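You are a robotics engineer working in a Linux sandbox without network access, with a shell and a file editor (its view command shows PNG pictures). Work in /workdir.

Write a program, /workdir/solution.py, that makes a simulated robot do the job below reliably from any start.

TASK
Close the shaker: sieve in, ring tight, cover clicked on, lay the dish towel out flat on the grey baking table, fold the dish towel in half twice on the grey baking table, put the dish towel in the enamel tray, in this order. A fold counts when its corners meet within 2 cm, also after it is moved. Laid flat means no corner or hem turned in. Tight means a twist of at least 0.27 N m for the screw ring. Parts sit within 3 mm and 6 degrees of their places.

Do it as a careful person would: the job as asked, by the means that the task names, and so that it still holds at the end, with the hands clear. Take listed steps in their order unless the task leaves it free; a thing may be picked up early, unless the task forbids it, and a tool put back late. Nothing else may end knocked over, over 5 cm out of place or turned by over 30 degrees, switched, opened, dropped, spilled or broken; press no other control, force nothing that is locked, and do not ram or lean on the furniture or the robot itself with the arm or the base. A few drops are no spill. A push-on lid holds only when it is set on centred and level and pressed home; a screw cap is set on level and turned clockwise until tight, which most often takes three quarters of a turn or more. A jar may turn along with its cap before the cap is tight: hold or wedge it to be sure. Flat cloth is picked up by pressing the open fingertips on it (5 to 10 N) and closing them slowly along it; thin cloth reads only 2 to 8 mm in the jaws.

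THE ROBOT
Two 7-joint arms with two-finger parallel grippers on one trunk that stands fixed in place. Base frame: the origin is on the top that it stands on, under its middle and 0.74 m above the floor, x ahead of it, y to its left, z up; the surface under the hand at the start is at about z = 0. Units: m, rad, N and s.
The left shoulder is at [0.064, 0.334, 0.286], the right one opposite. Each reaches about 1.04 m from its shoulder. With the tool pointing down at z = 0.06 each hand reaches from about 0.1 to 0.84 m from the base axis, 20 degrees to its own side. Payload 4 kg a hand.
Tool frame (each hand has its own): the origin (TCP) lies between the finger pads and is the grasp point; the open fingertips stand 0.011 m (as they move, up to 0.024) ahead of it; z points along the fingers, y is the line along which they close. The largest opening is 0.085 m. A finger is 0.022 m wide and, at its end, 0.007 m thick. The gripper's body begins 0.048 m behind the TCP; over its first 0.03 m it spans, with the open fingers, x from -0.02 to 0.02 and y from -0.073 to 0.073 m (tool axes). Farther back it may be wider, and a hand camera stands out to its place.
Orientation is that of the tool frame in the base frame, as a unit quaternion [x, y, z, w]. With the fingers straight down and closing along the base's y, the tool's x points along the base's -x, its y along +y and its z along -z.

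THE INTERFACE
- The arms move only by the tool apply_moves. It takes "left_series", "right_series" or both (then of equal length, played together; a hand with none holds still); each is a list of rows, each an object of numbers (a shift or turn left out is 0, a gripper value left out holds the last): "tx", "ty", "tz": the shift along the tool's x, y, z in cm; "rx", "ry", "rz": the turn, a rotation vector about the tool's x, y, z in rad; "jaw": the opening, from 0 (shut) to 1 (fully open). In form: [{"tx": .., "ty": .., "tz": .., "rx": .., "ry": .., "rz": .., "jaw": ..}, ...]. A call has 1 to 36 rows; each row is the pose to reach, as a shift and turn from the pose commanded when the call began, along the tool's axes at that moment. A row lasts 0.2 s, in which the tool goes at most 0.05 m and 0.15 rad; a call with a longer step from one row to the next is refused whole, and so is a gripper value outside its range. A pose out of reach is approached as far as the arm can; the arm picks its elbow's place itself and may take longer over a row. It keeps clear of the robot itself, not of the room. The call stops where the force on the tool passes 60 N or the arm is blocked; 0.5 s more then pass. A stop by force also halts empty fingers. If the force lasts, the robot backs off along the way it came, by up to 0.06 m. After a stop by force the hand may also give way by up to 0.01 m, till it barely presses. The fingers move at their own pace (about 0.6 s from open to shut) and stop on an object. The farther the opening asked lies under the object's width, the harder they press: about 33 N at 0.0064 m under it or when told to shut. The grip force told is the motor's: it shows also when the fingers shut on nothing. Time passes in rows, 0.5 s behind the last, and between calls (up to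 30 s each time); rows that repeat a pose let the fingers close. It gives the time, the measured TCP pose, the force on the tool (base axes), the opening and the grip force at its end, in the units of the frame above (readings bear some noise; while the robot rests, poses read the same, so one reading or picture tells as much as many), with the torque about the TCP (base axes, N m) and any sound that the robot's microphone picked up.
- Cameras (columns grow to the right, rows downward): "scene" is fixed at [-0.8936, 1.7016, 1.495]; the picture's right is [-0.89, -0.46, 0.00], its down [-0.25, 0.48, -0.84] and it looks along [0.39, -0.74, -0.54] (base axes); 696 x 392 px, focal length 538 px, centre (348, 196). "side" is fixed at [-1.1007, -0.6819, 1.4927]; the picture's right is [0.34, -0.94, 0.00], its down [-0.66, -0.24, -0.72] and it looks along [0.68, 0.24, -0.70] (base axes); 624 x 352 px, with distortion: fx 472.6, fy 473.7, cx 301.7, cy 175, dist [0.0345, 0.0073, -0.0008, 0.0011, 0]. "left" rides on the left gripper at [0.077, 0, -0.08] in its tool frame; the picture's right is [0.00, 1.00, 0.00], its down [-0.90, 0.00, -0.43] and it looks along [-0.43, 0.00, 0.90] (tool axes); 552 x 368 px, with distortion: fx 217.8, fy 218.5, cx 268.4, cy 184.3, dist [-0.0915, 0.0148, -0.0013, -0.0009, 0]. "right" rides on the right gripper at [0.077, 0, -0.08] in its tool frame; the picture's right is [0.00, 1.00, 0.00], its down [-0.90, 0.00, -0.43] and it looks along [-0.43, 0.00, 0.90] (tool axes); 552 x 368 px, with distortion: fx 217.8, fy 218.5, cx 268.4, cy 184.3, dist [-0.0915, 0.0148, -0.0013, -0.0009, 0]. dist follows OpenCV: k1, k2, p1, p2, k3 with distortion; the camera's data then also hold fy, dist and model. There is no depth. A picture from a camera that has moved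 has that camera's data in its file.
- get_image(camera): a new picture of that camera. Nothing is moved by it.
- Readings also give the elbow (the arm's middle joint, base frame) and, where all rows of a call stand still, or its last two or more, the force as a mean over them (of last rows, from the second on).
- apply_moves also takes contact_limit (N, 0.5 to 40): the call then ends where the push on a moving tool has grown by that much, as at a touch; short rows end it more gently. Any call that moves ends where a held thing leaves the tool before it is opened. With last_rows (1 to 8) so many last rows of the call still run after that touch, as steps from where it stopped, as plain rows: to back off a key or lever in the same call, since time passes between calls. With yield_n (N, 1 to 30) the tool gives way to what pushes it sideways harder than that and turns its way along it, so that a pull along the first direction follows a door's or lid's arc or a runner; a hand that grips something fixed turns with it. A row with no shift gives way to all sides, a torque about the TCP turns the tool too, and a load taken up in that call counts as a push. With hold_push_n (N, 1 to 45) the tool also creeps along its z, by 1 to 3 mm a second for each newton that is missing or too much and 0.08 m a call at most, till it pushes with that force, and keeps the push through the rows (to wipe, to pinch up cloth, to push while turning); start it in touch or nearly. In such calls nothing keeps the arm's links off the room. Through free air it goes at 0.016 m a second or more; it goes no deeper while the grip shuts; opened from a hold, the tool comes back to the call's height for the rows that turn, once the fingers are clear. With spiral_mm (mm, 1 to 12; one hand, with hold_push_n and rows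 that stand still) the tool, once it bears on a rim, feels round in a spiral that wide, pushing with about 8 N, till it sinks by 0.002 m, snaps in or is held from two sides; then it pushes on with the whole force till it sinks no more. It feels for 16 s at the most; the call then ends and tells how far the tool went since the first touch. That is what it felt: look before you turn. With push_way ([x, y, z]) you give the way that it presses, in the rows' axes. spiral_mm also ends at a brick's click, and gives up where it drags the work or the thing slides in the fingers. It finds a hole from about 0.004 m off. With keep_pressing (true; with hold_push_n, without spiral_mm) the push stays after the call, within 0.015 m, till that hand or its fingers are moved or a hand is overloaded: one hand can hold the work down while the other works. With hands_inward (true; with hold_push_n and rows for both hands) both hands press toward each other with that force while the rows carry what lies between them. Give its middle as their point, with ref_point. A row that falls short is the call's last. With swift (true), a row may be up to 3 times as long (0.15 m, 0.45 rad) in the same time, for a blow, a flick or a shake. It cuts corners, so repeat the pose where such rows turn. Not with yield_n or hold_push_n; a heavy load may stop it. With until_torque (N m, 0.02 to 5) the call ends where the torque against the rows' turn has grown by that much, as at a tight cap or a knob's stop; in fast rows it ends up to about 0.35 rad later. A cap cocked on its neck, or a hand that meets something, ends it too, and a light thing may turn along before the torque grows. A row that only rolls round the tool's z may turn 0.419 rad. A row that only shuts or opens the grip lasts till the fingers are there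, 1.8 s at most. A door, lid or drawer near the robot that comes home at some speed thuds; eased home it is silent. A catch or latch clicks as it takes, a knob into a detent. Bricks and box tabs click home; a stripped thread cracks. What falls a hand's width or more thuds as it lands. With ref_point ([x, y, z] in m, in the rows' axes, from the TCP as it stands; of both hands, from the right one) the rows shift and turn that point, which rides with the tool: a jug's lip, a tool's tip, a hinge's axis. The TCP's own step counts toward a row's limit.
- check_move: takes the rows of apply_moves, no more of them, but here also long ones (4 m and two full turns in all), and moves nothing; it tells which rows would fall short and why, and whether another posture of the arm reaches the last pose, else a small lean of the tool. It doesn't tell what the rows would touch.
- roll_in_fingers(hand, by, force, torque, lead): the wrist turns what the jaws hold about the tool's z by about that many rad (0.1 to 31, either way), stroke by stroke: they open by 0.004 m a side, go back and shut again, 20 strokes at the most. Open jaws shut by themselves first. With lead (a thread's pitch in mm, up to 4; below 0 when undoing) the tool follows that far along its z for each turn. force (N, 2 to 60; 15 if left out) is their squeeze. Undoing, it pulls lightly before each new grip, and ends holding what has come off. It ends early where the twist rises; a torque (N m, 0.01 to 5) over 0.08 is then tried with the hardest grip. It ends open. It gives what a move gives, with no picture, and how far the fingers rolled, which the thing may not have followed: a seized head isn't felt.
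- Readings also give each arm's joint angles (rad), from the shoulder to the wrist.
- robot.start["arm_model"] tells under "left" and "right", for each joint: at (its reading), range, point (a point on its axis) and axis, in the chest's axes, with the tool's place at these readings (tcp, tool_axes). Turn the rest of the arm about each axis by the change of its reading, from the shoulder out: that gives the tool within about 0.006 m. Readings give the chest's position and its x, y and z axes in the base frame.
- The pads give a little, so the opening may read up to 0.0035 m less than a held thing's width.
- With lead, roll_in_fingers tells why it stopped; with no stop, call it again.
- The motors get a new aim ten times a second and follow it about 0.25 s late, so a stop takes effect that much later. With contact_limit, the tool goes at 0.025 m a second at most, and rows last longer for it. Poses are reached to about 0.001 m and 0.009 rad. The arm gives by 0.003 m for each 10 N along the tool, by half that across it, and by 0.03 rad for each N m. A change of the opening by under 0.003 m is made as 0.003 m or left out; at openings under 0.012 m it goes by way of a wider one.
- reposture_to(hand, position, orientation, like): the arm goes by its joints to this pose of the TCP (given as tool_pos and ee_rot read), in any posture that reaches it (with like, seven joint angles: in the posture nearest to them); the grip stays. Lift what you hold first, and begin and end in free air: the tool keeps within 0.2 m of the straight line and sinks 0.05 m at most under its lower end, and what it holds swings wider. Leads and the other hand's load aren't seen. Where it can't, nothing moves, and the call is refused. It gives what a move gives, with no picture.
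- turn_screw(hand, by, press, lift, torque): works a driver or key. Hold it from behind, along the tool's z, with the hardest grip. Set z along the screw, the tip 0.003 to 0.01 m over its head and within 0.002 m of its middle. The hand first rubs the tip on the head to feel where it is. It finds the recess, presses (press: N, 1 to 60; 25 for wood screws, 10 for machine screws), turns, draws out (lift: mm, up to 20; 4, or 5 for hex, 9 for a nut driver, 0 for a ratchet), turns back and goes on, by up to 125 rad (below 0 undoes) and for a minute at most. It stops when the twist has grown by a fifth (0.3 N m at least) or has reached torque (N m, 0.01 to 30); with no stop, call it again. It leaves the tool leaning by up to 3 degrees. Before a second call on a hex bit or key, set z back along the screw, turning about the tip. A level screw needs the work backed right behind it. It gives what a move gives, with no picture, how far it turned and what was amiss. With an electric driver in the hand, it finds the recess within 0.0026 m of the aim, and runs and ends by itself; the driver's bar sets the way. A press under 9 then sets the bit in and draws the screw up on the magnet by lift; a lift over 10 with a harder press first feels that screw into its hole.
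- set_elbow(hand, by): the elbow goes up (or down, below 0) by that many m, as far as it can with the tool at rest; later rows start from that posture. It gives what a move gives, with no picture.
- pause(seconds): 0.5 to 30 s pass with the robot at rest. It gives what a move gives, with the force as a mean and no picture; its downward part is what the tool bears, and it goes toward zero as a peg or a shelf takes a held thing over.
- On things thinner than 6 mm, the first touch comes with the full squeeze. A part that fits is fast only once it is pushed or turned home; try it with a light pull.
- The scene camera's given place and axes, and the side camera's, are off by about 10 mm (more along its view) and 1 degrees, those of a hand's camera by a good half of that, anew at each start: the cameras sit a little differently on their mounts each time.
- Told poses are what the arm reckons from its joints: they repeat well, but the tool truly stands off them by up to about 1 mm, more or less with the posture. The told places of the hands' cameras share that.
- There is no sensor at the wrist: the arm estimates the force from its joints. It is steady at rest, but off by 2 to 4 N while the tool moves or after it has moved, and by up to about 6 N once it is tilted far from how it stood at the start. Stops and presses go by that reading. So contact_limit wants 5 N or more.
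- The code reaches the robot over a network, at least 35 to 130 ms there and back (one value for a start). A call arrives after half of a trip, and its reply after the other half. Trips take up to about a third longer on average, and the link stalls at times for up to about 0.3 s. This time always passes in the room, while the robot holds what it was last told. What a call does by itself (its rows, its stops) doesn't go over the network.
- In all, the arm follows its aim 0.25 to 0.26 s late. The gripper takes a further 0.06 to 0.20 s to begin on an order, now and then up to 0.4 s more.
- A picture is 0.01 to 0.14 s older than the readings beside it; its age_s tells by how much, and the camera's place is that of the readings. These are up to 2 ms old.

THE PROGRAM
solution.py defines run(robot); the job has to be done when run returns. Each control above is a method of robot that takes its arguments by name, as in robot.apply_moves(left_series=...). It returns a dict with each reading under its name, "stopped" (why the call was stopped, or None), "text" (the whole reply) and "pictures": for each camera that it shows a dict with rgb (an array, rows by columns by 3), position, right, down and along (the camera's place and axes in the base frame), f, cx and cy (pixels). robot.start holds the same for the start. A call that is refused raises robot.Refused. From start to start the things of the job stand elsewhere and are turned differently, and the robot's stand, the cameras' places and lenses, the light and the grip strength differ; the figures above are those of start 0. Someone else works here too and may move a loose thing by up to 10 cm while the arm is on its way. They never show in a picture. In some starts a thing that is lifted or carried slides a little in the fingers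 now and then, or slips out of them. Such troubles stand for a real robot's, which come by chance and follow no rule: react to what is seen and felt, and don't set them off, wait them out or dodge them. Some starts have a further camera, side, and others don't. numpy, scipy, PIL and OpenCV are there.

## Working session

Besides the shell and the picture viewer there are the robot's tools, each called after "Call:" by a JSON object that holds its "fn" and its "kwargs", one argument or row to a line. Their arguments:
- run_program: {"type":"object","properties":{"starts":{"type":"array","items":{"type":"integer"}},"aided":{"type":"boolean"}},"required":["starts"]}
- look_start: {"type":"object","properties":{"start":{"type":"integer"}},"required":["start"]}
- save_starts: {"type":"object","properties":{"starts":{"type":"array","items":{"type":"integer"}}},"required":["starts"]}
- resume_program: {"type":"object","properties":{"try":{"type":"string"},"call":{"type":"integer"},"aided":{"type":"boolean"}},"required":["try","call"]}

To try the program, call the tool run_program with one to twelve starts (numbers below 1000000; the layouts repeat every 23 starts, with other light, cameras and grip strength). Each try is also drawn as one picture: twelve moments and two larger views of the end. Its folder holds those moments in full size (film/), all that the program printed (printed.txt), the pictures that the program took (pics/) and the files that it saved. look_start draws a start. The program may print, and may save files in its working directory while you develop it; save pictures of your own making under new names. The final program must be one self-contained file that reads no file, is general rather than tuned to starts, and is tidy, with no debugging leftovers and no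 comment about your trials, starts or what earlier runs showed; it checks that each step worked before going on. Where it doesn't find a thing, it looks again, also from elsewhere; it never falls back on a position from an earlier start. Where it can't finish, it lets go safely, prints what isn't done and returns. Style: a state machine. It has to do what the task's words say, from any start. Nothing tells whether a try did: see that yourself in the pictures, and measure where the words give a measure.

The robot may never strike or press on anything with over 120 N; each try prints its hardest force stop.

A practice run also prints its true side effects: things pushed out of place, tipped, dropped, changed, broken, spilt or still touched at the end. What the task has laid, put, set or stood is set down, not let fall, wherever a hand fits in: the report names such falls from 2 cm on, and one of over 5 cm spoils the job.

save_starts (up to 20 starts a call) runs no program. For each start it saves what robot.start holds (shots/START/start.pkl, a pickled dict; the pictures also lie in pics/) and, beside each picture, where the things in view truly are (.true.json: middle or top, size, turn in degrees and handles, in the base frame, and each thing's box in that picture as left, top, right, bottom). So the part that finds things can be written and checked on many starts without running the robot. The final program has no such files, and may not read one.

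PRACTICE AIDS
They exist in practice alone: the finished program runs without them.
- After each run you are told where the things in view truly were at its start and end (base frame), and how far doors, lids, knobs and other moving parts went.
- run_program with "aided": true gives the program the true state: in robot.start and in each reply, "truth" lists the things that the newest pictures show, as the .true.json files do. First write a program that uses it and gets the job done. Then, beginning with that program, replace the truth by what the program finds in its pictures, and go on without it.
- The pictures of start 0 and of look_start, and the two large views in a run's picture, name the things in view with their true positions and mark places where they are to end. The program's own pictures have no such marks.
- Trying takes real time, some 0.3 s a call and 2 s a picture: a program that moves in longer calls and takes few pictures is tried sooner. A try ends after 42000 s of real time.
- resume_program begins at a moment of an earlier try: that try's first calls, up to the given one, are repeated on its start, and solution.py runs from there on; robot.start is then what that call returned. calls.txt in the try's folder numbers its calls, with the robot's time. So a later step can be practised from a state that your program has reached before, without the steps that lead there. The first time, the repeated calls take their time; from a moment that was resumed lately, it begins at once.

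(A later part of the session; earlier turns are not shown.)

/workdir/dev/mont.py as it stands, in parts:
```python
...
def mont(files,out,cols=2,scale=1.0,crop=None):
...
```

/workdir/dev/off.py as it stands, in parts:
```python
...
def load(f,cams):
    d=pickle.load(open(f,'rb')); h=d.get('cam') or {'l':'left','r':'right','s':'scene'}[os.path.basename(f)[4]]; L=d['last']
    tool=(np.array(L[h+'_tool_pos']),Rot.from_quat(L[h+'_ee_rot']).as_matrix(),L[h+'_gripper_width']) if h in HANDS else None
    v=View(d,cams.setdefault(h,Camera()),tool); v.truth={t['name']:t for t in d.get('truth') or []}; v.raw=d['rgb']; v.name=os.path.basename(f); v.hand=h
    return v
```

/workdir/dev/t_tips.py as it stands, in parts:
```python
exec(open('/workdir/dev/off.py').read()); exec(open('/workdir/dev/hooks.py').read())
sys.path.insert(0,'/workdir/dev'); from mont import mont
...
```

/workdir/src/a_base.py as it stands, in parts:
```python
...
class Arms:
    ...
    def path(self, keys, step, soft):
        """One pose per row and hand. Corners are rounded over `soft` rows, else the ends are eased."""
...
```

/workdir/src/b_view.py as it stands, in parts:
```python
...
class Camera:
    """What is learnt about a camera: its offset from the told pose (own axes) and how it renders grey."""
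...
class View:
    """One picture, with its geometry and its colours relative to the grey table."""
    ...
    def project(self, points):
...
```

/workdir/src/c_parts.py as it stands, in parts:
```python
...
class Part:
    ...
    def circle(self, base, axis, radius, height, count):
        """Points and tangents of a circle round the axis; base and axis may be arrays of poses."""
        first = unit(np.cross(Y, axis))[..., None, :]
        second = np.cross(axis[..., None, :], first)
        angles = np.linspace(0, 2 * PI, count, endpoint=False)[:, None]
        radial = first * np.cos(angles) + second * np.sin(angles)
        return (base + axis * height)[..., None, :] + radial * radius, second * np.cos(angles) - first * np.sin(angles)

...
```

```bash
cd /workdir && cat dev/mont.py; python3 dev/mont.py /tmp/m.png 4 0.7 runs/035_start3/p011lhang.png runs/035_start3/p015map.png runs/035_start3/p027map.png runs/035_start3/p039map.png runs/035_start3/p045ltaut.png runs/035_start6/p011lhang.png runs/035_start6/p015map.png runs/035_start6/p015l.png; tail -5 runs/035_start6/log.txt | cut -c1-300
```

```text
import sys,cv2,numpy as np,os
def mont(files,out,cols=2,scale=1.0,crop=None):
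    ims=[]
    for f in files:
        im=cv2.imread(f) if isinstance(f,str) else f
        if crop: im=im[crop[1]:crop[3],crop[0]:crop[2]]
        im=cv2.resize(im,None,fx=scale,fy=scale,interpolation=cv2.INTER_CUBIC if scale>1 else cv2.INTER_AREA)
        if isinstance(f,str): cv2.putText(im,os.path.basename(os.path.dirname(f))[-12:]+'/'+os.path.basename(f)[:-4],(4,14),0,0.45,(0,255,255),1)
        ims.append(im)
    H=max(i.shape[0] for i in ims);W=max(i.shape[1] for i in ims)
    rows=(len(ims)+cols-1)//cols
    o=np.zeros((H*rows,W*cols,3),np.uint8)
    for k,i in enumerate(ims):
        o[(k//cols)*H:(k//cols)*H+i.shape[0],(k%cols)*W:(k%cols)*W+i.shape[1]]=i
    cv2.imwrite(out,o)
if __name__=='__main__':
    mont(sys.argv[4:],sys.argv[1],int(sys.argv[2]),float(sys.argv[3]))
GAPS survey (420 -310 2) (457 -82 1) (441 64 3) (466 -354 33) 01:230 32:419 03:70 12:146 02:374 13:274 0.3
tail [0.444, 0.059, 0.0] 1.6588 length 0.4298
16 apply t=46.6(35) l [0.4472, 0.0507, 0.0245] F[-0.2, -1.6, 3.4] w0.0381
17 apply t=53.4(50) l [0.4482, 0.0502, 0.0257] F[-1.2, -3.0, 7.4] w0.0000
FAILED the left hand does not hold the towel
```

View /tmp/m.png

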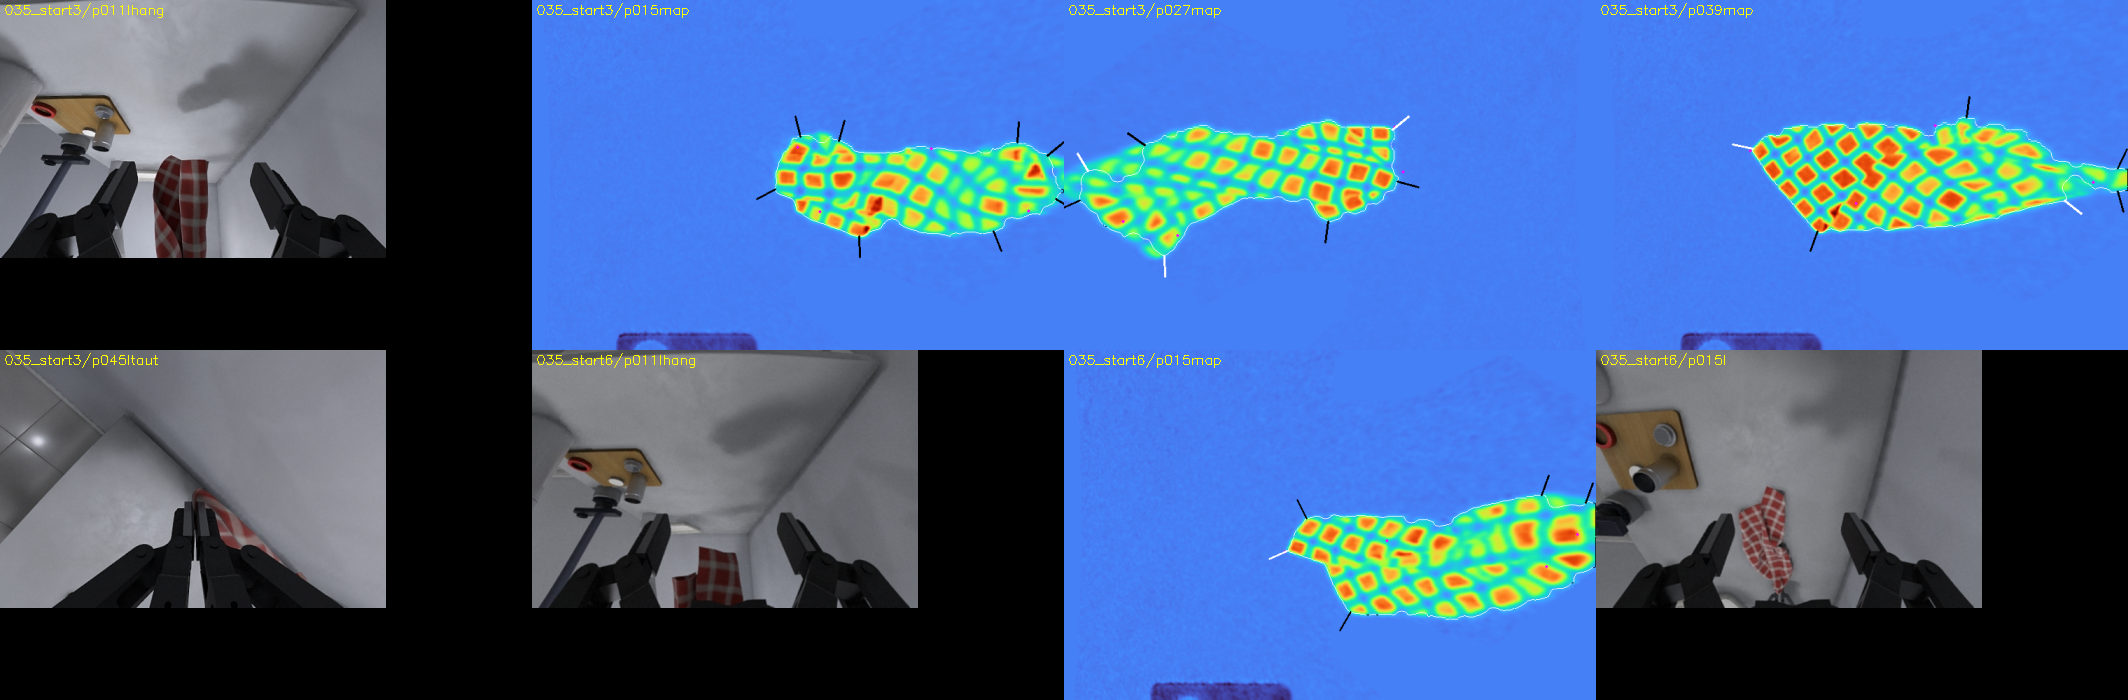

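```bash
cd /workdir && ls shots | tr '\n' ' '; ls shots/0 shots/0/pics; python3 - <<'E'
import json,glob,numpy as np
for s in range(23):
    for f in sorted(glob.glob(f'shots/{s}/pics/*.true.json')):
        d=json.load(open(f)); d=d if isinstance(d,list) else d.get('things',d)
        t=[t for t in d if t['name']=='dish towel']
        if t:
            t=t[0]; c=np.array(t['own_corners']); m=np.array(t['centre'])
            r=c-m
            print(s,m,' '.join('(%d %d° z%d)'%(1000*np.hypot(*p[:2]),np.degrees(np.arctan2(p[1],p[0])),1000*q[2]) for p,q in zip(r,c)),t.get('size'),t.get('lies_open'))
            break
E
```

```text
0 1 10 11 12 13 14 15 16 17 18 19 2 20 21 22 3 4 5 6 7 8 9 shots/0:
pics
start.pkl

shots/0/pics:
000_left.json
000_left.png
000_left.true.json
000_right.json
000_right.png
000_right.true.json
000_scene.json
000_scene.png
000_scene.true.json
000_side.json
000_side.png
000_side.true.json
0 [ 0.241 -0.214  0.027] (124 -38° z1) (39 -166° z1) (128 -169° z3) (102 -17° z43) None 0.16
1 [ 0.198 -0.257  0.027] (124 -54° z1) (35 145° z1) (136 154° z1) (89 -31° z48) None 0.15
2 [ 0.242 -0.225  0.029] (114 -47° z1) (34 154° z1) (161 160° z1) (99 -35° z38) None 0.16
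3 [ 0.156 -0.186  0.025] (127 -56° z1) (35 151° z1) (134 159° z3) (95 -36° z26) None 0.15
4 [ 0.194 -0.237  0.025] (130 -55° z1) (37 169° z1) (115 165° z13) (97 -49° z41) None 0.16
5 [ 0.148 -0.19   0.028] (129 -49° z1) (33 168° z1) (144 168° z1) (103 -25° z43) None 0.16
6 [ 0.157 -0.206  0.027] (121 -58° z1) (38 164° z1) (140 166° z2) (101 -42° z44) None 0.15
7 [ 0.235 -0.193  0.026] (120 -49° z1) (39 174° z1) (139 175° z1) (98 -18° z34) None 0.16
8 [ 0.173 -0.23   0.026] (131 -52° z1) (26 -173° z1) (145 168° z27) (89 -44° z55) None 0.2
9 [ 0.192 -0.187  0.032] (119 -33° z1) (40 172° z1) (139 180° z1) (73 -29° z39) None 0.14
10 [ 0.215 -0.18   0.029] (118 -60° z1) (38 160° z1) (145 161° z1) (109 -35° z36) None 0.16
11 [ 0.235 -0.176  0.029] (124 -56° z1) (37 156° z1) (129 163° z1) (87 -42° z33) None 0.15
12 [ 0.217 -0.214  0.024] (134 -52° z1) (35 -173° z1) (118 -178° z10) (84 -18° z32) None 0.18
13 [ 0.21  -0.258  0.029] (120 -43° z1) (29 164° z1) (137 169° z1) (92 -41° z28) None 0.15
14 [ 0.195 -0.155  0.029] (128 -56° z1) (36 172° z1) (116 169° z4) (83 -42° z52) None 0.16
15 [ 0.218 -0.209  0.027] (132 -50° z1) (37 164° z1) (120 169° z1) (66 -37° z39) None 0.16
16 [ 0.158 -0.199  0.024] (138 -59° z1) (36 176° z1) (146 168° z1) (102 -28° z44) None 0.18
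17 [ 0.151 -0.221  0.029] (123 -32° z1) (38 -156° z1) (140 -173° z1) (105 -17° z48) None 0.16
18 [ 0.236 -0.25   0.028] (118 -44° z1) (31 157° z1) (127 175° z1) (103 -22° z32) None 0.14
19 [ 0.122 -0.193  0.03 ] (119 -54° z1) (36 147° z1) (131 163° z1) (86 -51° z35) None 0.14
20 [ 0.23  -0.211  0.029] (119 -31° z1) (38 -163° z1) (157 -171° z1) (104 -7° z50) None 0.16
21 [ 0.18  -0.188  0.027] (127 -38° z1) (33 -173° z1) (172 177° z8) (100 -25° z32) None 0.16
22 [ 0.222 -0.136  0.025] (132 -57° z1) (42 -163° z1) (127 -179° z11) (90 -11° z47) None 0.19
```

```bash
cd /workdir && cat dev/off.py; cat dev/t_tips.py; ls runs; cat > /tmp/heap.py <<'E'
import sys; sys.path.insert(0,'/workdir/dev')
from off import *
from mont import mont
import glob
ims=[]
for f in ['runs/035_start3/p005r.pkl','runs/035_start6/p005r.pkl']:
    d=pickle.load(open(f,'rb')); cam=Camera(); cam.mount=d['mount']; cam.grey=d['grey']; v=View(d,cam)
    t=[t for t in d['truth'] if t['name']=='dish towel'][0]
    im=cv2.resize(d['rgb'][:,:,::-1],None,fx=3,fy=3,interpolation=cv2.INTER_CUBIC)
    for i,c in enumerate(t['own_corners']):
        p=(v.project(np.array(c))*3+1).astype(int); cv2.circle(im,tuple(p.tolist()),4,(0,255,0),1); cv2.putText(im,str(i),(int(p[0])+5,int(p[1])),0,0.6,(0,255,0),1)
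    c=(v.project(np.array(t['centre']))*3).astype(int)
    ims.append(im[max(0,c[1]-300):c[1]+300,max(0,c[0]-400):c[0]+400])
mont(ims,'/tmp/m.png',2,1)
E
python3 /tmp/heap.py
```

```text
import sys,glob,pickle,time
src=''.join(open(f).read() for f in sorted(glob.glob('/workdir/src/[a-z]_*.py')))
exec(compile(src,'src','exec'))
_log.append(sys.stdout)
def load(f,cams):
    d=pickle.load(open(f,'rb')); h=d.get('cam') or {'l':'left','r':'right','s':'scene'}[os.path.basename(f)[4]]; L=d['last']
    tool=(np.array(L[h+'_tool_pos']),Rot.from_quat(L[h+'_ee_rot']).as_matrix(),L[h+'_gripper_width']) if h in HANDS else None
    v=View(d,cams.setdefault(h,Camera()),tool); v.truth={t['name']:t for t in d.get('truth') or []}; v.raw=d['rgb']; v.name=os.path.basename(f); v.hand=h
    return v
exec(open('/workdir/dev/off.py').read()); exec(open('/workdir/dev/hooks.py').read())
sys.path.insert(0,'/workdir/dev'); from mont import mont
np.set_printoptions(precision=3,suppress=True)
def views(run,ns):
    cams={}; out=[]
    for n in ns:
        f=glob.glob('/workdir/runs/%s/p%03d[lr]*.pkl'%(run,n))[0]; d=pickle.load(open(f,'rb'))
        if 'mount' in d: c=cams.setdefault(d['cam'],Camera()); c.mount,c.grey=d['mount'],d['grey']
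        out.append(load(f,cams))
    return out
class A: pass
def show(run,ns,centre=(0.48,0),reach=(0.25,0.38)):
    vs=views(run,ns); t=time.time(); o=Outline(Plan(vs,centre,reach)); print(run,ns,[(t.place[:2].round(3).tolist(),round(t.angle,2)) for t in o.tips()]); h=o.long_hem(); print('time',time.time()-t)
    a=A(); a.truth=list(vs[-1].truth.values()); a.calls=0; os.chdir('/tmp'); draw(a,o); return cv2.imread('/tmp/p000map.png'),o
if __name__=='__main__':
    ims=[show('033_start3',(83,84))[0],show('033_start6',(74,75))[0],show('033_start6',(106,107))[0],show('033_start6',(124,125))[0]]
    for run in ('033_start3','033_start6'):
        n=int(open('/workdir/runs/%s/log.txt'%run).read().split('\nlift')[0].split('\n')[-1].split()[0])
        ims.append(show(run,(n,),(0.2,-0.2),(0.25,0.25))[0])
    mont(ims,'/workdir/v/m.png',3,0.7)
003_start0
004_start0
005_start0
005_start10
005_start2
005_start7
006_start0
006_start2
007_start0
007_start2
008_start0
009_start0
010_start0
011_start0
012_start0
013_start0
014_start0
015_start0
016_start0
017_start0
018_start0
019_start0
020_start0
021_start0
022_start0
023_start0
024_start0
025_start0
026_start0
027_start0
028_start11
028_start13
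028_start16
028_start20
028_start21
028_start4
028_start8
028_start9
029_start16
029_start8
030_start8
031_start0
032_start0
033_start3
033_start6
034_start3
034_start6
035_start3
035_start6
```

View /tmp/m.png

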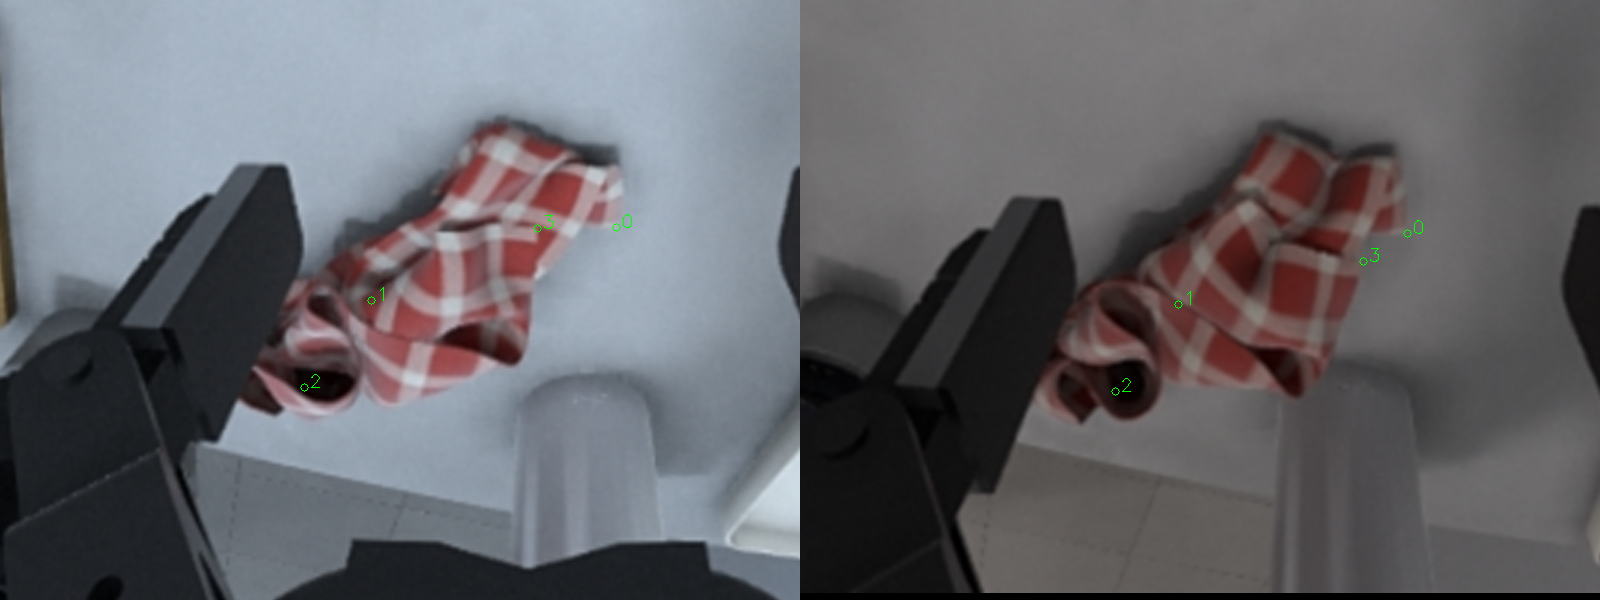

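```bash
cd /workdir && for r in 014 015 016 017 019 020 021 022 023; do echo "== $r"; cat runs/${r}_start0/log.txt runs/${r}_start0/printed.txt 2>/dev/null | grep -a -i "GAPS" | cut -c1-170 | uniq | tail -14; done; ls dev
```

```text
== 014
== 015
== 016
== 017
== 019
GAPS fold1 {'01': [-3, -496], '32': [-13, -486], '03': [3, -20], '12': [-7, -10], '02': [-10, -506], '13': [6, 476]}
GAPS fold2 {'01': [6, 3], '32': [-16, -2], '03': [47, 29], '12': [25, 24], '02': [31, 27], '13': [41, 26]}
== 020
GAPS fold2 {'01': [72, -28], '32': [-11, 6], '03': [69, 101], '12': [-14, 135], '02': [58, 107], '13': [-3, 129]}
== 021
GAPS fold2 {'01': [-4, -3], '32': [-15, 8], '03': [32, 3], '12': [21, 14], '02': [17, 11], '13': [36, 6]}
== 022
== 023
build.py
e_sight_air.py
f_towel_air.py
geo.py
hooks.py
last.sh
lib0.py
lib1.py
lib2.py
mont.py
off.py
state_3.pkl
state_6.pkl
sum.sh
t.py
t1.py
t_const.py
t_parts.py
t_parts2.py
t_plan.py
t_tips.py
top.py
```

```bash
cd /workdir && for r in 016 019 021; do echo "== $r"; ls runs/${r}_start0 | tr '\n' ' ' | cut -c1-900; echo; done; sed -n '/^def run/,$p' runs/021_start0/solution.py | head -60; cat runs/021_start0/log.txt | cut -c1-250 | tail -40
```

```text
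== 016
calls.txt film film.png log.txt p001s.pkl p001s.png p004lshut.pkl p004lshut.png p005rshut.pkl p005rshut.png p007lhalf.pkl p007lhalf.png p008rhalf.pkl p008rhalf.png p010lapex.pkl p010lapex.png p011rapex.pkl p011rapex.png p012sapex.pkl p012sapex.png p014lend.pkl p014lend.png p015rend.pkl p015rend.png p018ltop.pkl p018ltop.png p019rtop.pkl p019rtop.png pics printed.txt solution.py 

== 019
calls.txt film film.png log.txt p001s.pkl p001s.png p004lshut1.pkl p004lshut1.png p005rshut1.pkl p005rshut1.png p007lapex1.pkl p007lapex1.png p008rapex1.pkl p008rapex1.png p010lend1.pkl p010lend1.png p011rend1.pkl p011rend1.png p014ltop1.pkl p014ltop1.png p015rtop1.pkl p015rtop1.png p018lshut2.pkl p018lshut2.png p019rshut2.pkl p019rshut2.png p021lapex2.pkl p021lapex2.png p022rapex2.pkl p022rapex2.png p024lend2.pkl p024lend2.png p025rend2.pkl p025rend2.png p028ltop2.pkl p028ltop2.png p029rtop2.pkl p029rtop2.png pics printed.txt solution.py 

== 021
calls.txt film film.png log.txt p002lopen.pkl p002lopen.png p003ropen.pkl p003ropen.png p005lshut2.pkl p005lshut2.png p006rshut2.pkl p006rshut2.png p008lapex2.pkl p008lapex2.png p009rapex2.pkl p009rapex2.png p011lend2.pkl p011lend2.png p012rend2.pkl p012rend2.png p015ltop2.pkl p015ltop2.png p016rtop2.pkl p016rtop2.png pics printed.txt solution.py 

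def run(robot):
    b=Bot(robot); Z=np.array([0,0,1.])
    S={h:b.pose(h) for h in SG}; p,R=S['right']; w=0.07
    b.go({'right':A(p+Z*0.008)},{'right':A(jaw=w/0.085),'left':A(S['left'][0]+Z*0.02,jaw=0),'rows':2},{'right':A(p+R[:,2]*(0.024-tip_ahead(w))+Z*0.002)}); b.snap('open')
    b.raw(right_series=[{}]*2+[{'jaw':j} for j in (0.7,0.58,0.46,0.34,0.22,0.1,0)],hold_push_n=8); b.snap('shut2')
    S={h:b.pose(h) for h in SG}; m=sum(p for p,_ in S.values())/2; u=S['left'][0]-S['right'][0]; a=math.atan2(u[1],u[0])
    at=lambda x,y,z,a=0,k=1:{h:A(np.array([x,y,z])+rz(a)@(S[h][0]-m)*[1,1,k],rz(a)@S[h][1],0) for h in SG}
    t=PI/2-a
    b.go(at(m[0],m[1],0.27),at(0.645,0,0.27,t),soft=4); b.snap('apex2')
    b.go(*[at(x,0,z,t) for x,z in((0.57,0.225),(0.50,0.175),(0.41,0.09),(0.37,0.06))],at(0.345,0,0.04,t,0.2),soft=3); b.snap('end2')
    b.go({h:A(jaw=0.35) for h in SG},{h:A() for h in SG})
    b.go({h:A(b.pose(h)[0]+[-0.03,0,0.05]) for h in SG},{'left':A([0.42,0.2,0.18],inward('left',0.3),1),'right':A([0.42,-0.06,0.18],down(1.5*PI,0.3),1)}); b.snap('top2'); b.gaps('fold2')
1 go t=129.2(31) l [0.548, -0.005, 0.041] F[0.9, 0.6, 1.0] w0.0035 g33 r [0.438, -0.003, 0.02] F[-1.2, 0.0, 6.3] w0.0707 g2
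2 pic p002lopen {'top_z': 0.038, 'own_corners': [[0.409, -0.221, 0.001], [0.416, 0.226, 0.002], [0.421, 0.233, 0.003], [0.406, -0.2, 0.013]], 'lies_open': 0.45}
3 pic p003ropen {'top_z': 0.038, 'own_corners': [[0.409, -0.221, 0.001], [0.416, 0.226, 0.002], [0.421, 0.233, 0.003], [0.406, -0.2, 0.013]], 'lies_open': 0.45}
4 raw t=133.3(77) r [0.437, -0.001, 0.03] F[1.0, 2.5, 11.6] w0.0067 g22
5 pic p005lshut2 {'top_z': 0.058, 'own_corners': [[0.384, -0.191, 0.001], [0.395, 0.197, 0.002], [0.394, 0.2, 0.003], [0.383, -0.158, 0.014]], 'lies_open': 0.41}
6 pic p006rshut2 {'top_z': 0.058, 'own_corners': [[0.384, -0.191, 0.001], [0.395, 0.197, 0.002], [0.394, 0.2, 0.003], [0.383, -0.158, 0.014]], 'lies_open': 0.41}
7 go t=138.3(83) l [0.645, 0.055, 0.276] F[0.3, 0.9, 0.0] w0.0032 g33 r [0.644, -0.056, 0.259] F[-1.5, 0.9, 0.9] w0.0035 g33
8 pic p008lapex2 {'top_z': 0.287, 'own_corners': [[0.647, -0.094, 0.038], [0.635, -0.095, 0.031], [0.625, -0.108, 0.04], [0.672, -0.088, 0.071]], 'lies_open': 0.05}
9 pic p009rapex2 {'top_z': 0.287, 'own_corners': [[0.645, -0.094, 0.038], [0.635, -0.095, 0.031], [0.627, -0.109, 0.04], [0.673, -0.086, 0.071]], 'lies_open': 0.05}
10 go t=141.4(39) l [0.344, 0.056, 0.042] F[0.2, -0.9, 0.6] w0.0032 g33 r [0.345, -0.056, 0.039] F[-0.6, 2.2, 2.7] w0.0040 g32
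11 pic p011lend2 {'top_z': 0.067, 'own_corners': [[0.527, -0.116, 0.005], [0.531, -0.114, 0.001], [0.51, -0.127, 0.001], [0.495, -0.119, 0.016]], 'lies_open': 0.22}
12 pic p012rend2 {'top_z': 0.067, 'own_corners': [[0.527, -0.116, 0.005], [0.531, -0.114, 0.001], [0.51, -0.127, 0.001], [0.495, -0.119, 0.016]], 'lies_open': 0.22}
13 go t=142.7(8) l [0.344, 0.056, 0.043] F[0.5, -0.5, -0.1] w0.0291 g0 r [0.345, -0.056, 0.038] F[-0.9, 1.1, 0.2] w0.0301 g0
14 go t=144.8(10) l [0.42, 0.201, 0.179] F[-0.4, 0.8, -1.3] w0.0848 g0 r [0.42, -0.061, 0.18] F[-1.5, 0.0, 1.3] w0.0851 g0
15 pic p015ltop2 {'top_z': 0.033, 'own_corners': [[0.528, -0.117, 0.005], [0.532, -0.114, 0.001], [0.511, -0.128, 0.001], [0.496, -0.12, 0.016]], 'lies_open': 0.26}
16 pic p016rtop2 {'top_z': 0.033, 'own_corners': [[0.528, -0.117, 0.005], [0.532, -0.114, 0.001], [0.511, -0.128, 0.001], [0.496, -0.12, 0.016]], 'lies_open': 0.26}
GAPS fold2 {'01': [-4, -3], '32': [-15, 8], '03': [32, 3], '12': [21, 14], '02': [17, 11], '13': [36, 6]}
```

```bash
cd /workdir && python3 dev/mont.py /tmp/m.png 4 0.9 runs/019_start0/p004lshut1.png runs/019_start0/p008rapex1.png runs/019_start0/p014ltop1.png runs/019_start0/p015rtop1.png runs/019_start0/p018lshut2.png runs/019_start0/p028ltop2.png runs/021_start0/p015ltop2.png runs/021_start0/p016rtop2.png;  cat runs/019_start0/log.txt | grep -a pic | cut -c1-200 | awk 'NR%2==0'; sed -n '/^def run/,$p' runs/019_start0/solution.py | head -40
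```

```text
4 pic p004lshut1 {'top_z': 0.019, 'own_corners': [[0.611, -0.262, 0.001], [0.619, 0.234, 0.001], [0.338, 0.254, 0.001], [0.313, -0.234, 0.012]], 'lies_open': 0.88}
7 pic p007lapex1 {'top_z': 0.193, 'own_corners': [[0.302, -0.246, 0.023], [0.313, 0.246, 0.027], [0.273, 0.256, 0.044], [0.279, -0.23, 0.03]], 'lies_open': 0.15}
10 pic p010lend1 {'top_z': 0.027, 'own_corners': [[0.408, -0.248, 0.001], [0.412, 0.249, 0.002], [0.42, 0.259, 0.003], [0.405, -0.228, 0.013]], 'lies_open': 0.49}
14 pic p014ltop1 {'top_z': 0.018, 'own_corners': [[0.408, -0.248, 0.001], [0.411, 0.248, 0.002], [0.418, 0.258, 0.003], [0.405, -0.228, 0.013]], 'lies_open': 0.51}
18 pic p018lshut2 {'top_z': 0.026, 'own_corners': [[0.409, -0.221, 0.001], [0.416, 0.226, 0.002], [0.421, 0.234, 0.004], [0.407, -0.2, 0.013]], 'lies_open': 0.45}
21 pic p021lapex2 {'top_z': 0.272, 'own_corners': [[0.649, -0.061, 0.002], [0.64, -0.066, 0.005], [0.634, -0.081, 0.016], [0.661, -0.091, 0.054]], 'lies_open': 0.05}
24 pic p024lend2 {'top_z': 0.041, 'own_corners': [[0.566, -0.073, 0.003], [0.56, -0.075, 0.001], [0.535, -0.099, 0.001], [0.519, -0.101, 0.011]], 'lies_open': 0.24}
28 pic p028ltop2 {'top_z': 0.029, 'own_corners': [[0.566, -0.072, 0.003], [0.56, -0.075, 0.001], [0.535, -0.099, 0.001], [0.519, -0.101, 0.011]], 'lies_open': 0.27}
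def run(robot):
    b=Bot(robot); b.pic('scene'); c=b.corners(); c[:,2]=0; Z=np.array([0,0,1.])
    c[3]=c[0]+c[2]-c[1]
    l,r=(c[1]+c[2])/2,(c[0]+c[3])/2; u=unit(l-r); a=math.atan2(u[1],u[0]); v=np.cross(u,Z)
    R={'left':down(a+PI,-0.2),'right':down(a,-0.2)}
    at,m=b.grip2({'left':l-u*0.010-v*0.002,'right':r+u*0.010-v*0.002},R,0.045,7); b.snap('shut1')
    t=PI/2-a; k=0.995
    b.go(at(m[0],m[1],0.205,0,k),at(0.30,0,0.205,t,k),soft=4); b.snap('apex1')
    b.go(*[at(x,0,z,t,k) for x,z in((0.375,0.165),(0.44,0.12),(0.52,0.06),(0.555,0.036))],soft=3); b.snap('end1')
    b.go({h:A(jaw=0.35) for h in SG},{h:A() for h in SG})
    b.go({h:A(b.pose(h)[0]+[0.015,0,0.05]) for h in SG},{h:A([0.5,SG[h]*0.2,0.15],inward(h,0),1) for h in SG}); b.snap('top1'); b.gaps('fold1')
    c=b.corners(); c[:,2]=0
    l,r=c[1],c[0]; v=unit(l-r); u=np.cross(v,Z); a=math.atan2(u[1],u[0]); hem=(l+r)/2-v*0.004
    inner=max((c[0]+c[1])@u/2,c[2]@u)-hem@u
    R={'left':down(a+PI,-0.15),'right':down(a+PI,0.4)}
    at,m=b.grip2({'left':hem+u*0.148,'right':hem+u*(inner+0.012)},R,0.065,9,z=0.006,via={'left':A([0.54,0.12,0.13],R['left']),'right':A([0.41,-0.12,0.13],R['right'])}); b.snap('shut2')
    t=PI/2-a; k=1
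    b.go(at(m[0],m[1],0.275),at(0.645,0,0.275,t),soft=4); b.snap('apex2')
    b.go(*[at(x,0,z,t) for x,z in((0.57,0.23),(0.50,0.18),(0.41,0.095),(0.36,0.055),(0.335,0.038))],soft=3); b.snap('end2')
    b.go({h:A(jaw=0.35) for h in SG},{h:A() for h in SG})
    b.go({h:A(b.pose(h)[0]+[-0.012,0,0.05]) for h in SG},{'left':A([0.42,0.2,0.18],inward('left',0.3),1),'right':A([0.42,-0.06,0.18],down(1.5*PI,0.3),1)}); b.snap('top2'); b.gaps('fold2')
```

View /tmp/m.png

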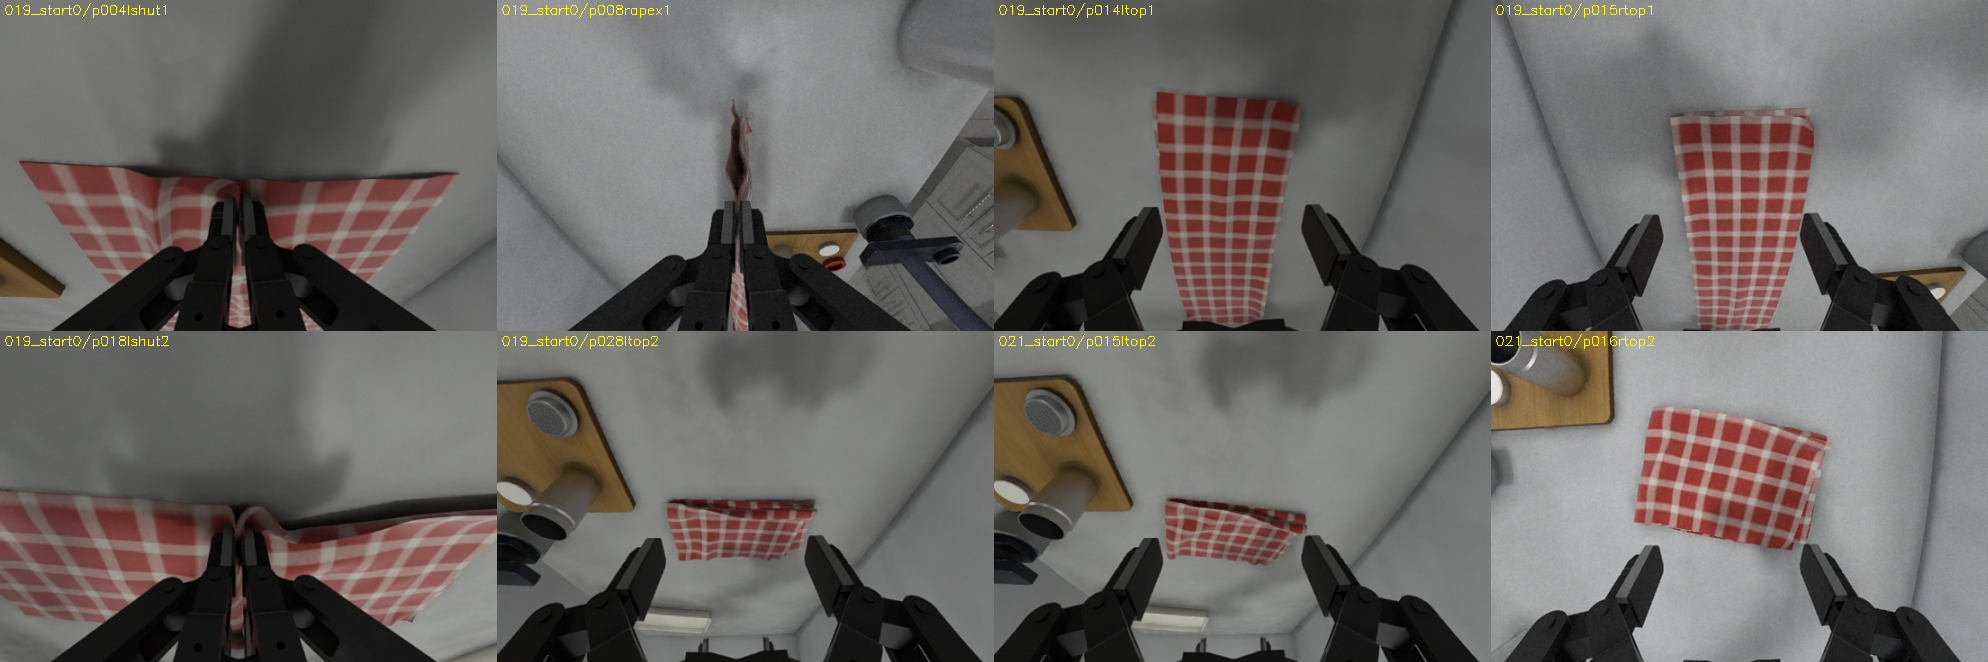

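```bash
cd /workdir && sed -n '/^class Board/,/^def calibrate/p' src/c_parts.py | head -70; sed -n '/^class Shaker/,$p' src/d_shaker.py | grep -n "def \|self\.[a-z_]* *=\|LEFT_REST" | head -70; sed -n '/^def run/,$p' runs/018_start0/solution.py | head -20; cat runs/018_start0/log.txt | cut -c1-220 | tail -14
```

```text
class Board:
    """The wooden board under the shaker. Its outline also serves to calibrate the hand cameras."""

    def __init__(self, values):
        self.values = values
        self.centre, self.axes, self.half = vec(*values[:2], 0), turned(Z * values[2]), np.array(values[3:5])

    def beyond(self, points):
        """How far points lie outside the board (below 0: inside), and the way out."""
        local = ((points - self.centre) @ self.axes)[..., :2]
        corner = 0.012
        excess = np.abs(local) - self.half + corner
        way = np.where((excess > 0).any(axis=-1, keepdims=True), unit(np.maximum(excess, 0)),
                       excess == excess.max(axis=-1, keepdims=True)) * np.sign(local)
        distance = norm(np.maximum(excess, 0)) + np.minimum(excess.max(axis=-1), 0) - corner
        return distance, way @ self.axes[:, :2].T

    def outline(self, view):
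        points, tangents = [], []
        for quarter in range(4):
            out, along = (self.axes @ turned(Z * quarter * PI / 2)).T[:2]
            depth, span = self.half[quarter % 2], self.half[1 - quarter % 2] - 0.018
            middle = self.centre + out * depth
            height = 0.001 if (view.told - middle) @ out > 0 else BOARD_TOP - 0.001
            points.append(middle + Z * height + np.linspace(-span, span, 30)[:, None] * along)
            tangents.append(np.tile(along, (30, 1)))
        return np.concatenate(points), np.concatenate(tangents), np.ones(120, bool)

    @staticmethod
    def rough(view):
        """The board as the largest wood-coloured patch on the table, or None."""
        wood = (view.yellowness > 0.3) & (view.redness > 0.08) & (view.redness < view.yellowness)
        for patch in blobs(cv2.morphologyEx(wood.astype(np.uint8), cv2.MORPH_OPEN, np.ones((3, 3))), 40)[:3]:
            points = view.on_plane(pixels_of(patch), BOARD_TOP)[:, :2].astype(np.float32)
            centre, size, angle = cv2.minAreaRect(points)
            if 0.1 < min(size) and max(size) < 0.35 and -0.1 < centre[0] < WALL_X and WALL_Y < centre[1] < 0.5:
                return Board(vec(*centre, math.radians(angle), size[0] / 2, size[1] / 2))
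        return None


def calibrate(views, board=None):
7:    LEFT_REST = vec(0.45, 0.40, 0.25), down(0.25 * PI, 0.5)
9:    def __init__(self, arms, eyes):
10:        self.arms, self.eyes = arms, eyes
11:        self.board, self.can = None, None
12:        self.loose, self.fitted = {}, []    # poses of the parts that lie about; the parts on the can
13:        self.carried = None                 # the part in the right hand and its pose in the tool's frame
14:        self.way_out = None                 # how the left hand gets away from the can that it holds
18:    def find_board(self):
27:    def prepare(self):
29:        self.arms.reposture('left', *self.LEFT_REST)
34:        self.board = calibrate(views)
39:        self.arms.travel('left', *self.LEFT_REST)
42:    def views_round(self, *stations):
47:    def survey(self, turn=0):
54:    def top(self):
58:    def seat(self, part):
61:    def find_parts(self, views, reach=0.21):
63:        self.can, self.loose = None, {}
70:        self.can = top.fit(bases[scores.argmax()], Z, views, slack=(0.002, 0.003))[0] - Z * (top.seat or 0)
79:    def others(self, part):
82:    def locate(self, part):
91:    def sight_can(self, view, solids=()):
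98:        self.can = at_height(base, self.can[2]) if scores.max() > 0.4 and share > 0.55 else None
101:    def look_down_on_can(self):
106:    def see_can(self):
116:    def room(self, position, axes, width, part=None):
128:    def plan_grip(self, part, base, axis, usual=False):
153:    def rise(self):
158:    def to_hub(self):
162:    def check_hold(self):
165:            self.carried = None
168:    def pick(self, part):
198:        self.carried = part, (frame.T @ (base - arms.place('right')) * [1, 0, 1], unit(frame.T @ axis * [1, 0, 1]))
203:    def put_aside(self):
231:    def let_go(self):
233:        self.carried = None
236:    def fetch(self, part):
248:    def set_on(self, lands):
263:                self.carried = part, (offset, axis)
278:    def mount(self, part, lands):
292:    def hold_can(self):
310:                self.way_out = way[1::-1]
318:    def release_can(self):
322:            self.way_out = None
323:        self.arms.travel('left', *self.LEFT_REST)
327:    def put_sieve_in(self):
331:    def screw_ring_on(self):
355:    def click_cover_on(self):
375:    def press_home(self):
387:    def recover(self):
392:            self.carried = None
395:        self.can = None
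398:            self.can = None
401:def number_after(label, text):
def run(robot):
    b=Bot(robot); b.pic('scene'); c=b.corners(); c[:,2]=0; Z=np.array([0,0,1.])
    c[3]=c[0]+c[2]-c[1]; o=unit([-1,-1,0])
    b.go({'right':A(c[3]-o*0.06+Z*0.07,down(PI-0.3,-0.2),0)},{'right':A(c[3]-o*0.05+Z*0.029)},{'right':A(c[3]+o*0.015+Z*0.029),'step':0.02},{'right':A(c[3]+Z*0.12)}); b.pic('right','smooth')
    c=b.corners(); c[:,2]=0; c[3]=c[0]+c[2]-c[1]
    far,near=(c[0]+c[1])/2,(c[2]+c[3])/2; u=unit(far-near); a=math.atan2(u[1],u[0]); v=np.cross(Z,u)
    R={'left':down(a+PI,0.15),'right':down(a+PI,0.3)}
    at,m=b.grip2({'left':far-u*0.02,'right':near+u*0.008},R,0.06,8,via={'left':A([0.55,0.1,0.15],R['left']),'right':A([0.33,-0.1,0.12],R['right'])}); b.snap('shut1')
    t=PI/2-a
    b.go(at(m[0],m[1],0.29),at(0.62,0,0.29,t)); b.snap('apex1')
    b.go(at(0.63,0,0.275,t),at(0.60,0,0.235,t),at(0.47,0,0.12,t),at(0.38,0,0.055,t),at(0.33,0,0.036,t)); b.snap('end1')
    b.go({h:A(jaw=0.35) for h in SG},{h:A() for h in SG})
    b.go({h:A(b.pose(h)[0]+[-0.015,0,0.05]) for h in SG},{'left':A([0.43,0.12,0.2],down(PI*1.25,0),1),'right':A([0.40,-0.14,0.2],down(PI*1.25,0.3),1)}); b.snap('top1'); b.gaps('fold1')
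    c=b.corners(); c[:,2]=0
    l,r=(c[1]+c[0])/2,(c[2]+c[3])/2; v=unit(l-r); u=np.cross(v,Z); a=math.atan2(u[1],u[0]); hem=(l+r)/2
    inner=min((c[0]+c[3])@u,(c[1]+c[2])@u)/2-hem@u
    R={'left':down(a+PI,-0.15),'right':down(a+PI,0.3)}
    at,m=b.grip2({'left':hem+u*(inner-0.012),'right':hem-u*0.232},R,0.07,9,z=0.006); b.snap('shut2')
    t=PI/2-a
    b.go(at(m[0],m[1],0.21),at(0.27,-0.08,0.21,t)); b.snap('apex2')
20 pic p020lshut2 {'top_z': 0.026, 'own_corners': [[0.561, 0.148, 0.001], [0.523, 0.124, 0.001], [0.551, -0.158, 0.001], [0.555, -0.136, 0.008]], 'lies_open': 0.47}
21 pic p021rshut2 {'top_z': 0.026, 'own_corners': [[0.561, 0.148, 0.001], [0.523, 0.124, 0.001], [0.551, -0.158, 0.001], [0.555, -0.136, 0.008]], 'lies_open': 0.47}
22 go t=137.8(40) l [0.271, 0.018, 0.211] F[0.5, -0.6, -0.5] w0.0080 g29 r [0.269, -0.178, 0.209] F[-1.3, -0.1, 0.2] w0.0000 g24
23 pic p023lapex2 {'top_z': 0.209, 'own_corners': [[0.307, 0.07, 0.041], [0.31, 0.049, 0.042], [0.299, 0.052, 0.029], [0.31, 0.052, 0.059]], 'lies_open': 0.11}
24 pic p024rapex2 {'top_z': 0.209, 'own_corners': [[0.308, 0.069, 0.041], [0.311, 0.049, 0.042], [0.298, 0.052, 0.03], [0.31, 0.051, 0.06]], 'lies_open': 0.11}
25 go t=139.7(17) l [0.191, 0.017, 0.202] F[0.1, -0.1, 0.6] w0.0080 g30 r [0.19, -0.178, 0.2] F[-2.2, 0.5, 0.2] w0.0000 g24
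26 go t=144.7(42) l [0.41, 0.019, 0.039] F[0.0, 0.0, 0.9] w0.0080 g30 r [0.409, -0.179, 0.037] F[-0.6, 0.3, -0.5] w0.0000 g24
27 pic p027lend2 {'top_z': 0.043, 'own_corners': [[0.262, 0.06, 0.001], [0.261, 0.058, 0.001], [0.267, 0.035, 0.001], [0.313, 0.034, 0.001]], 'lies_open': 0.18}
28 pic p028rend2 {'top_z': 0.043, 'own_corners': [[0.262, 0.06, 0.001], [0.261, 0.058, 0.001], [0.267, 0.035, 0.001], [0.313, 0.034, 0.001]], 'lies_open': 0.18}
29 go t=146.0(11) l [0.41, 0.019, 0.039] F[-0.1, 0.1, 0.7] w0.0301 g0 r [0.409, -0.179, 0.036] F[-0.2, 0.3, -0.7] w0.0301 g0
30 go t=148.7(12) l [0.361, 0.121, 0.2] F[-0.1, -0.2, 1.0] w0.0851 g0 r [0.359, -0.14, 0.2] F[-1.8, 0.1, -0.3] w0.0851 g0
31 pic p031ltop2 {'top_z': 0.044, 'own_corners': [[0.262, 0.061, 0.001], [0.26, 0.058, 0.001], [0.266, 0.035, 0.001], [0.312, 0.034, 0.001]], 'lies_open': 0.19}
32 pic p032rtop2 {'top_z': 0.044, 'own_corners': [[0.262, 0.061, 0.001], [0.26, 0.058, 0.001], [0.266, 0.035, 0.001], [0.312, 0.034, 0.001]], 'lies_open': 0.19}
GAPS fold2 {'01': [2, 3], '32': [46, -1], '03': [-50, 27], '12': [-6, 23], '02': [-4, 26], '13': [-52, 24]}
```

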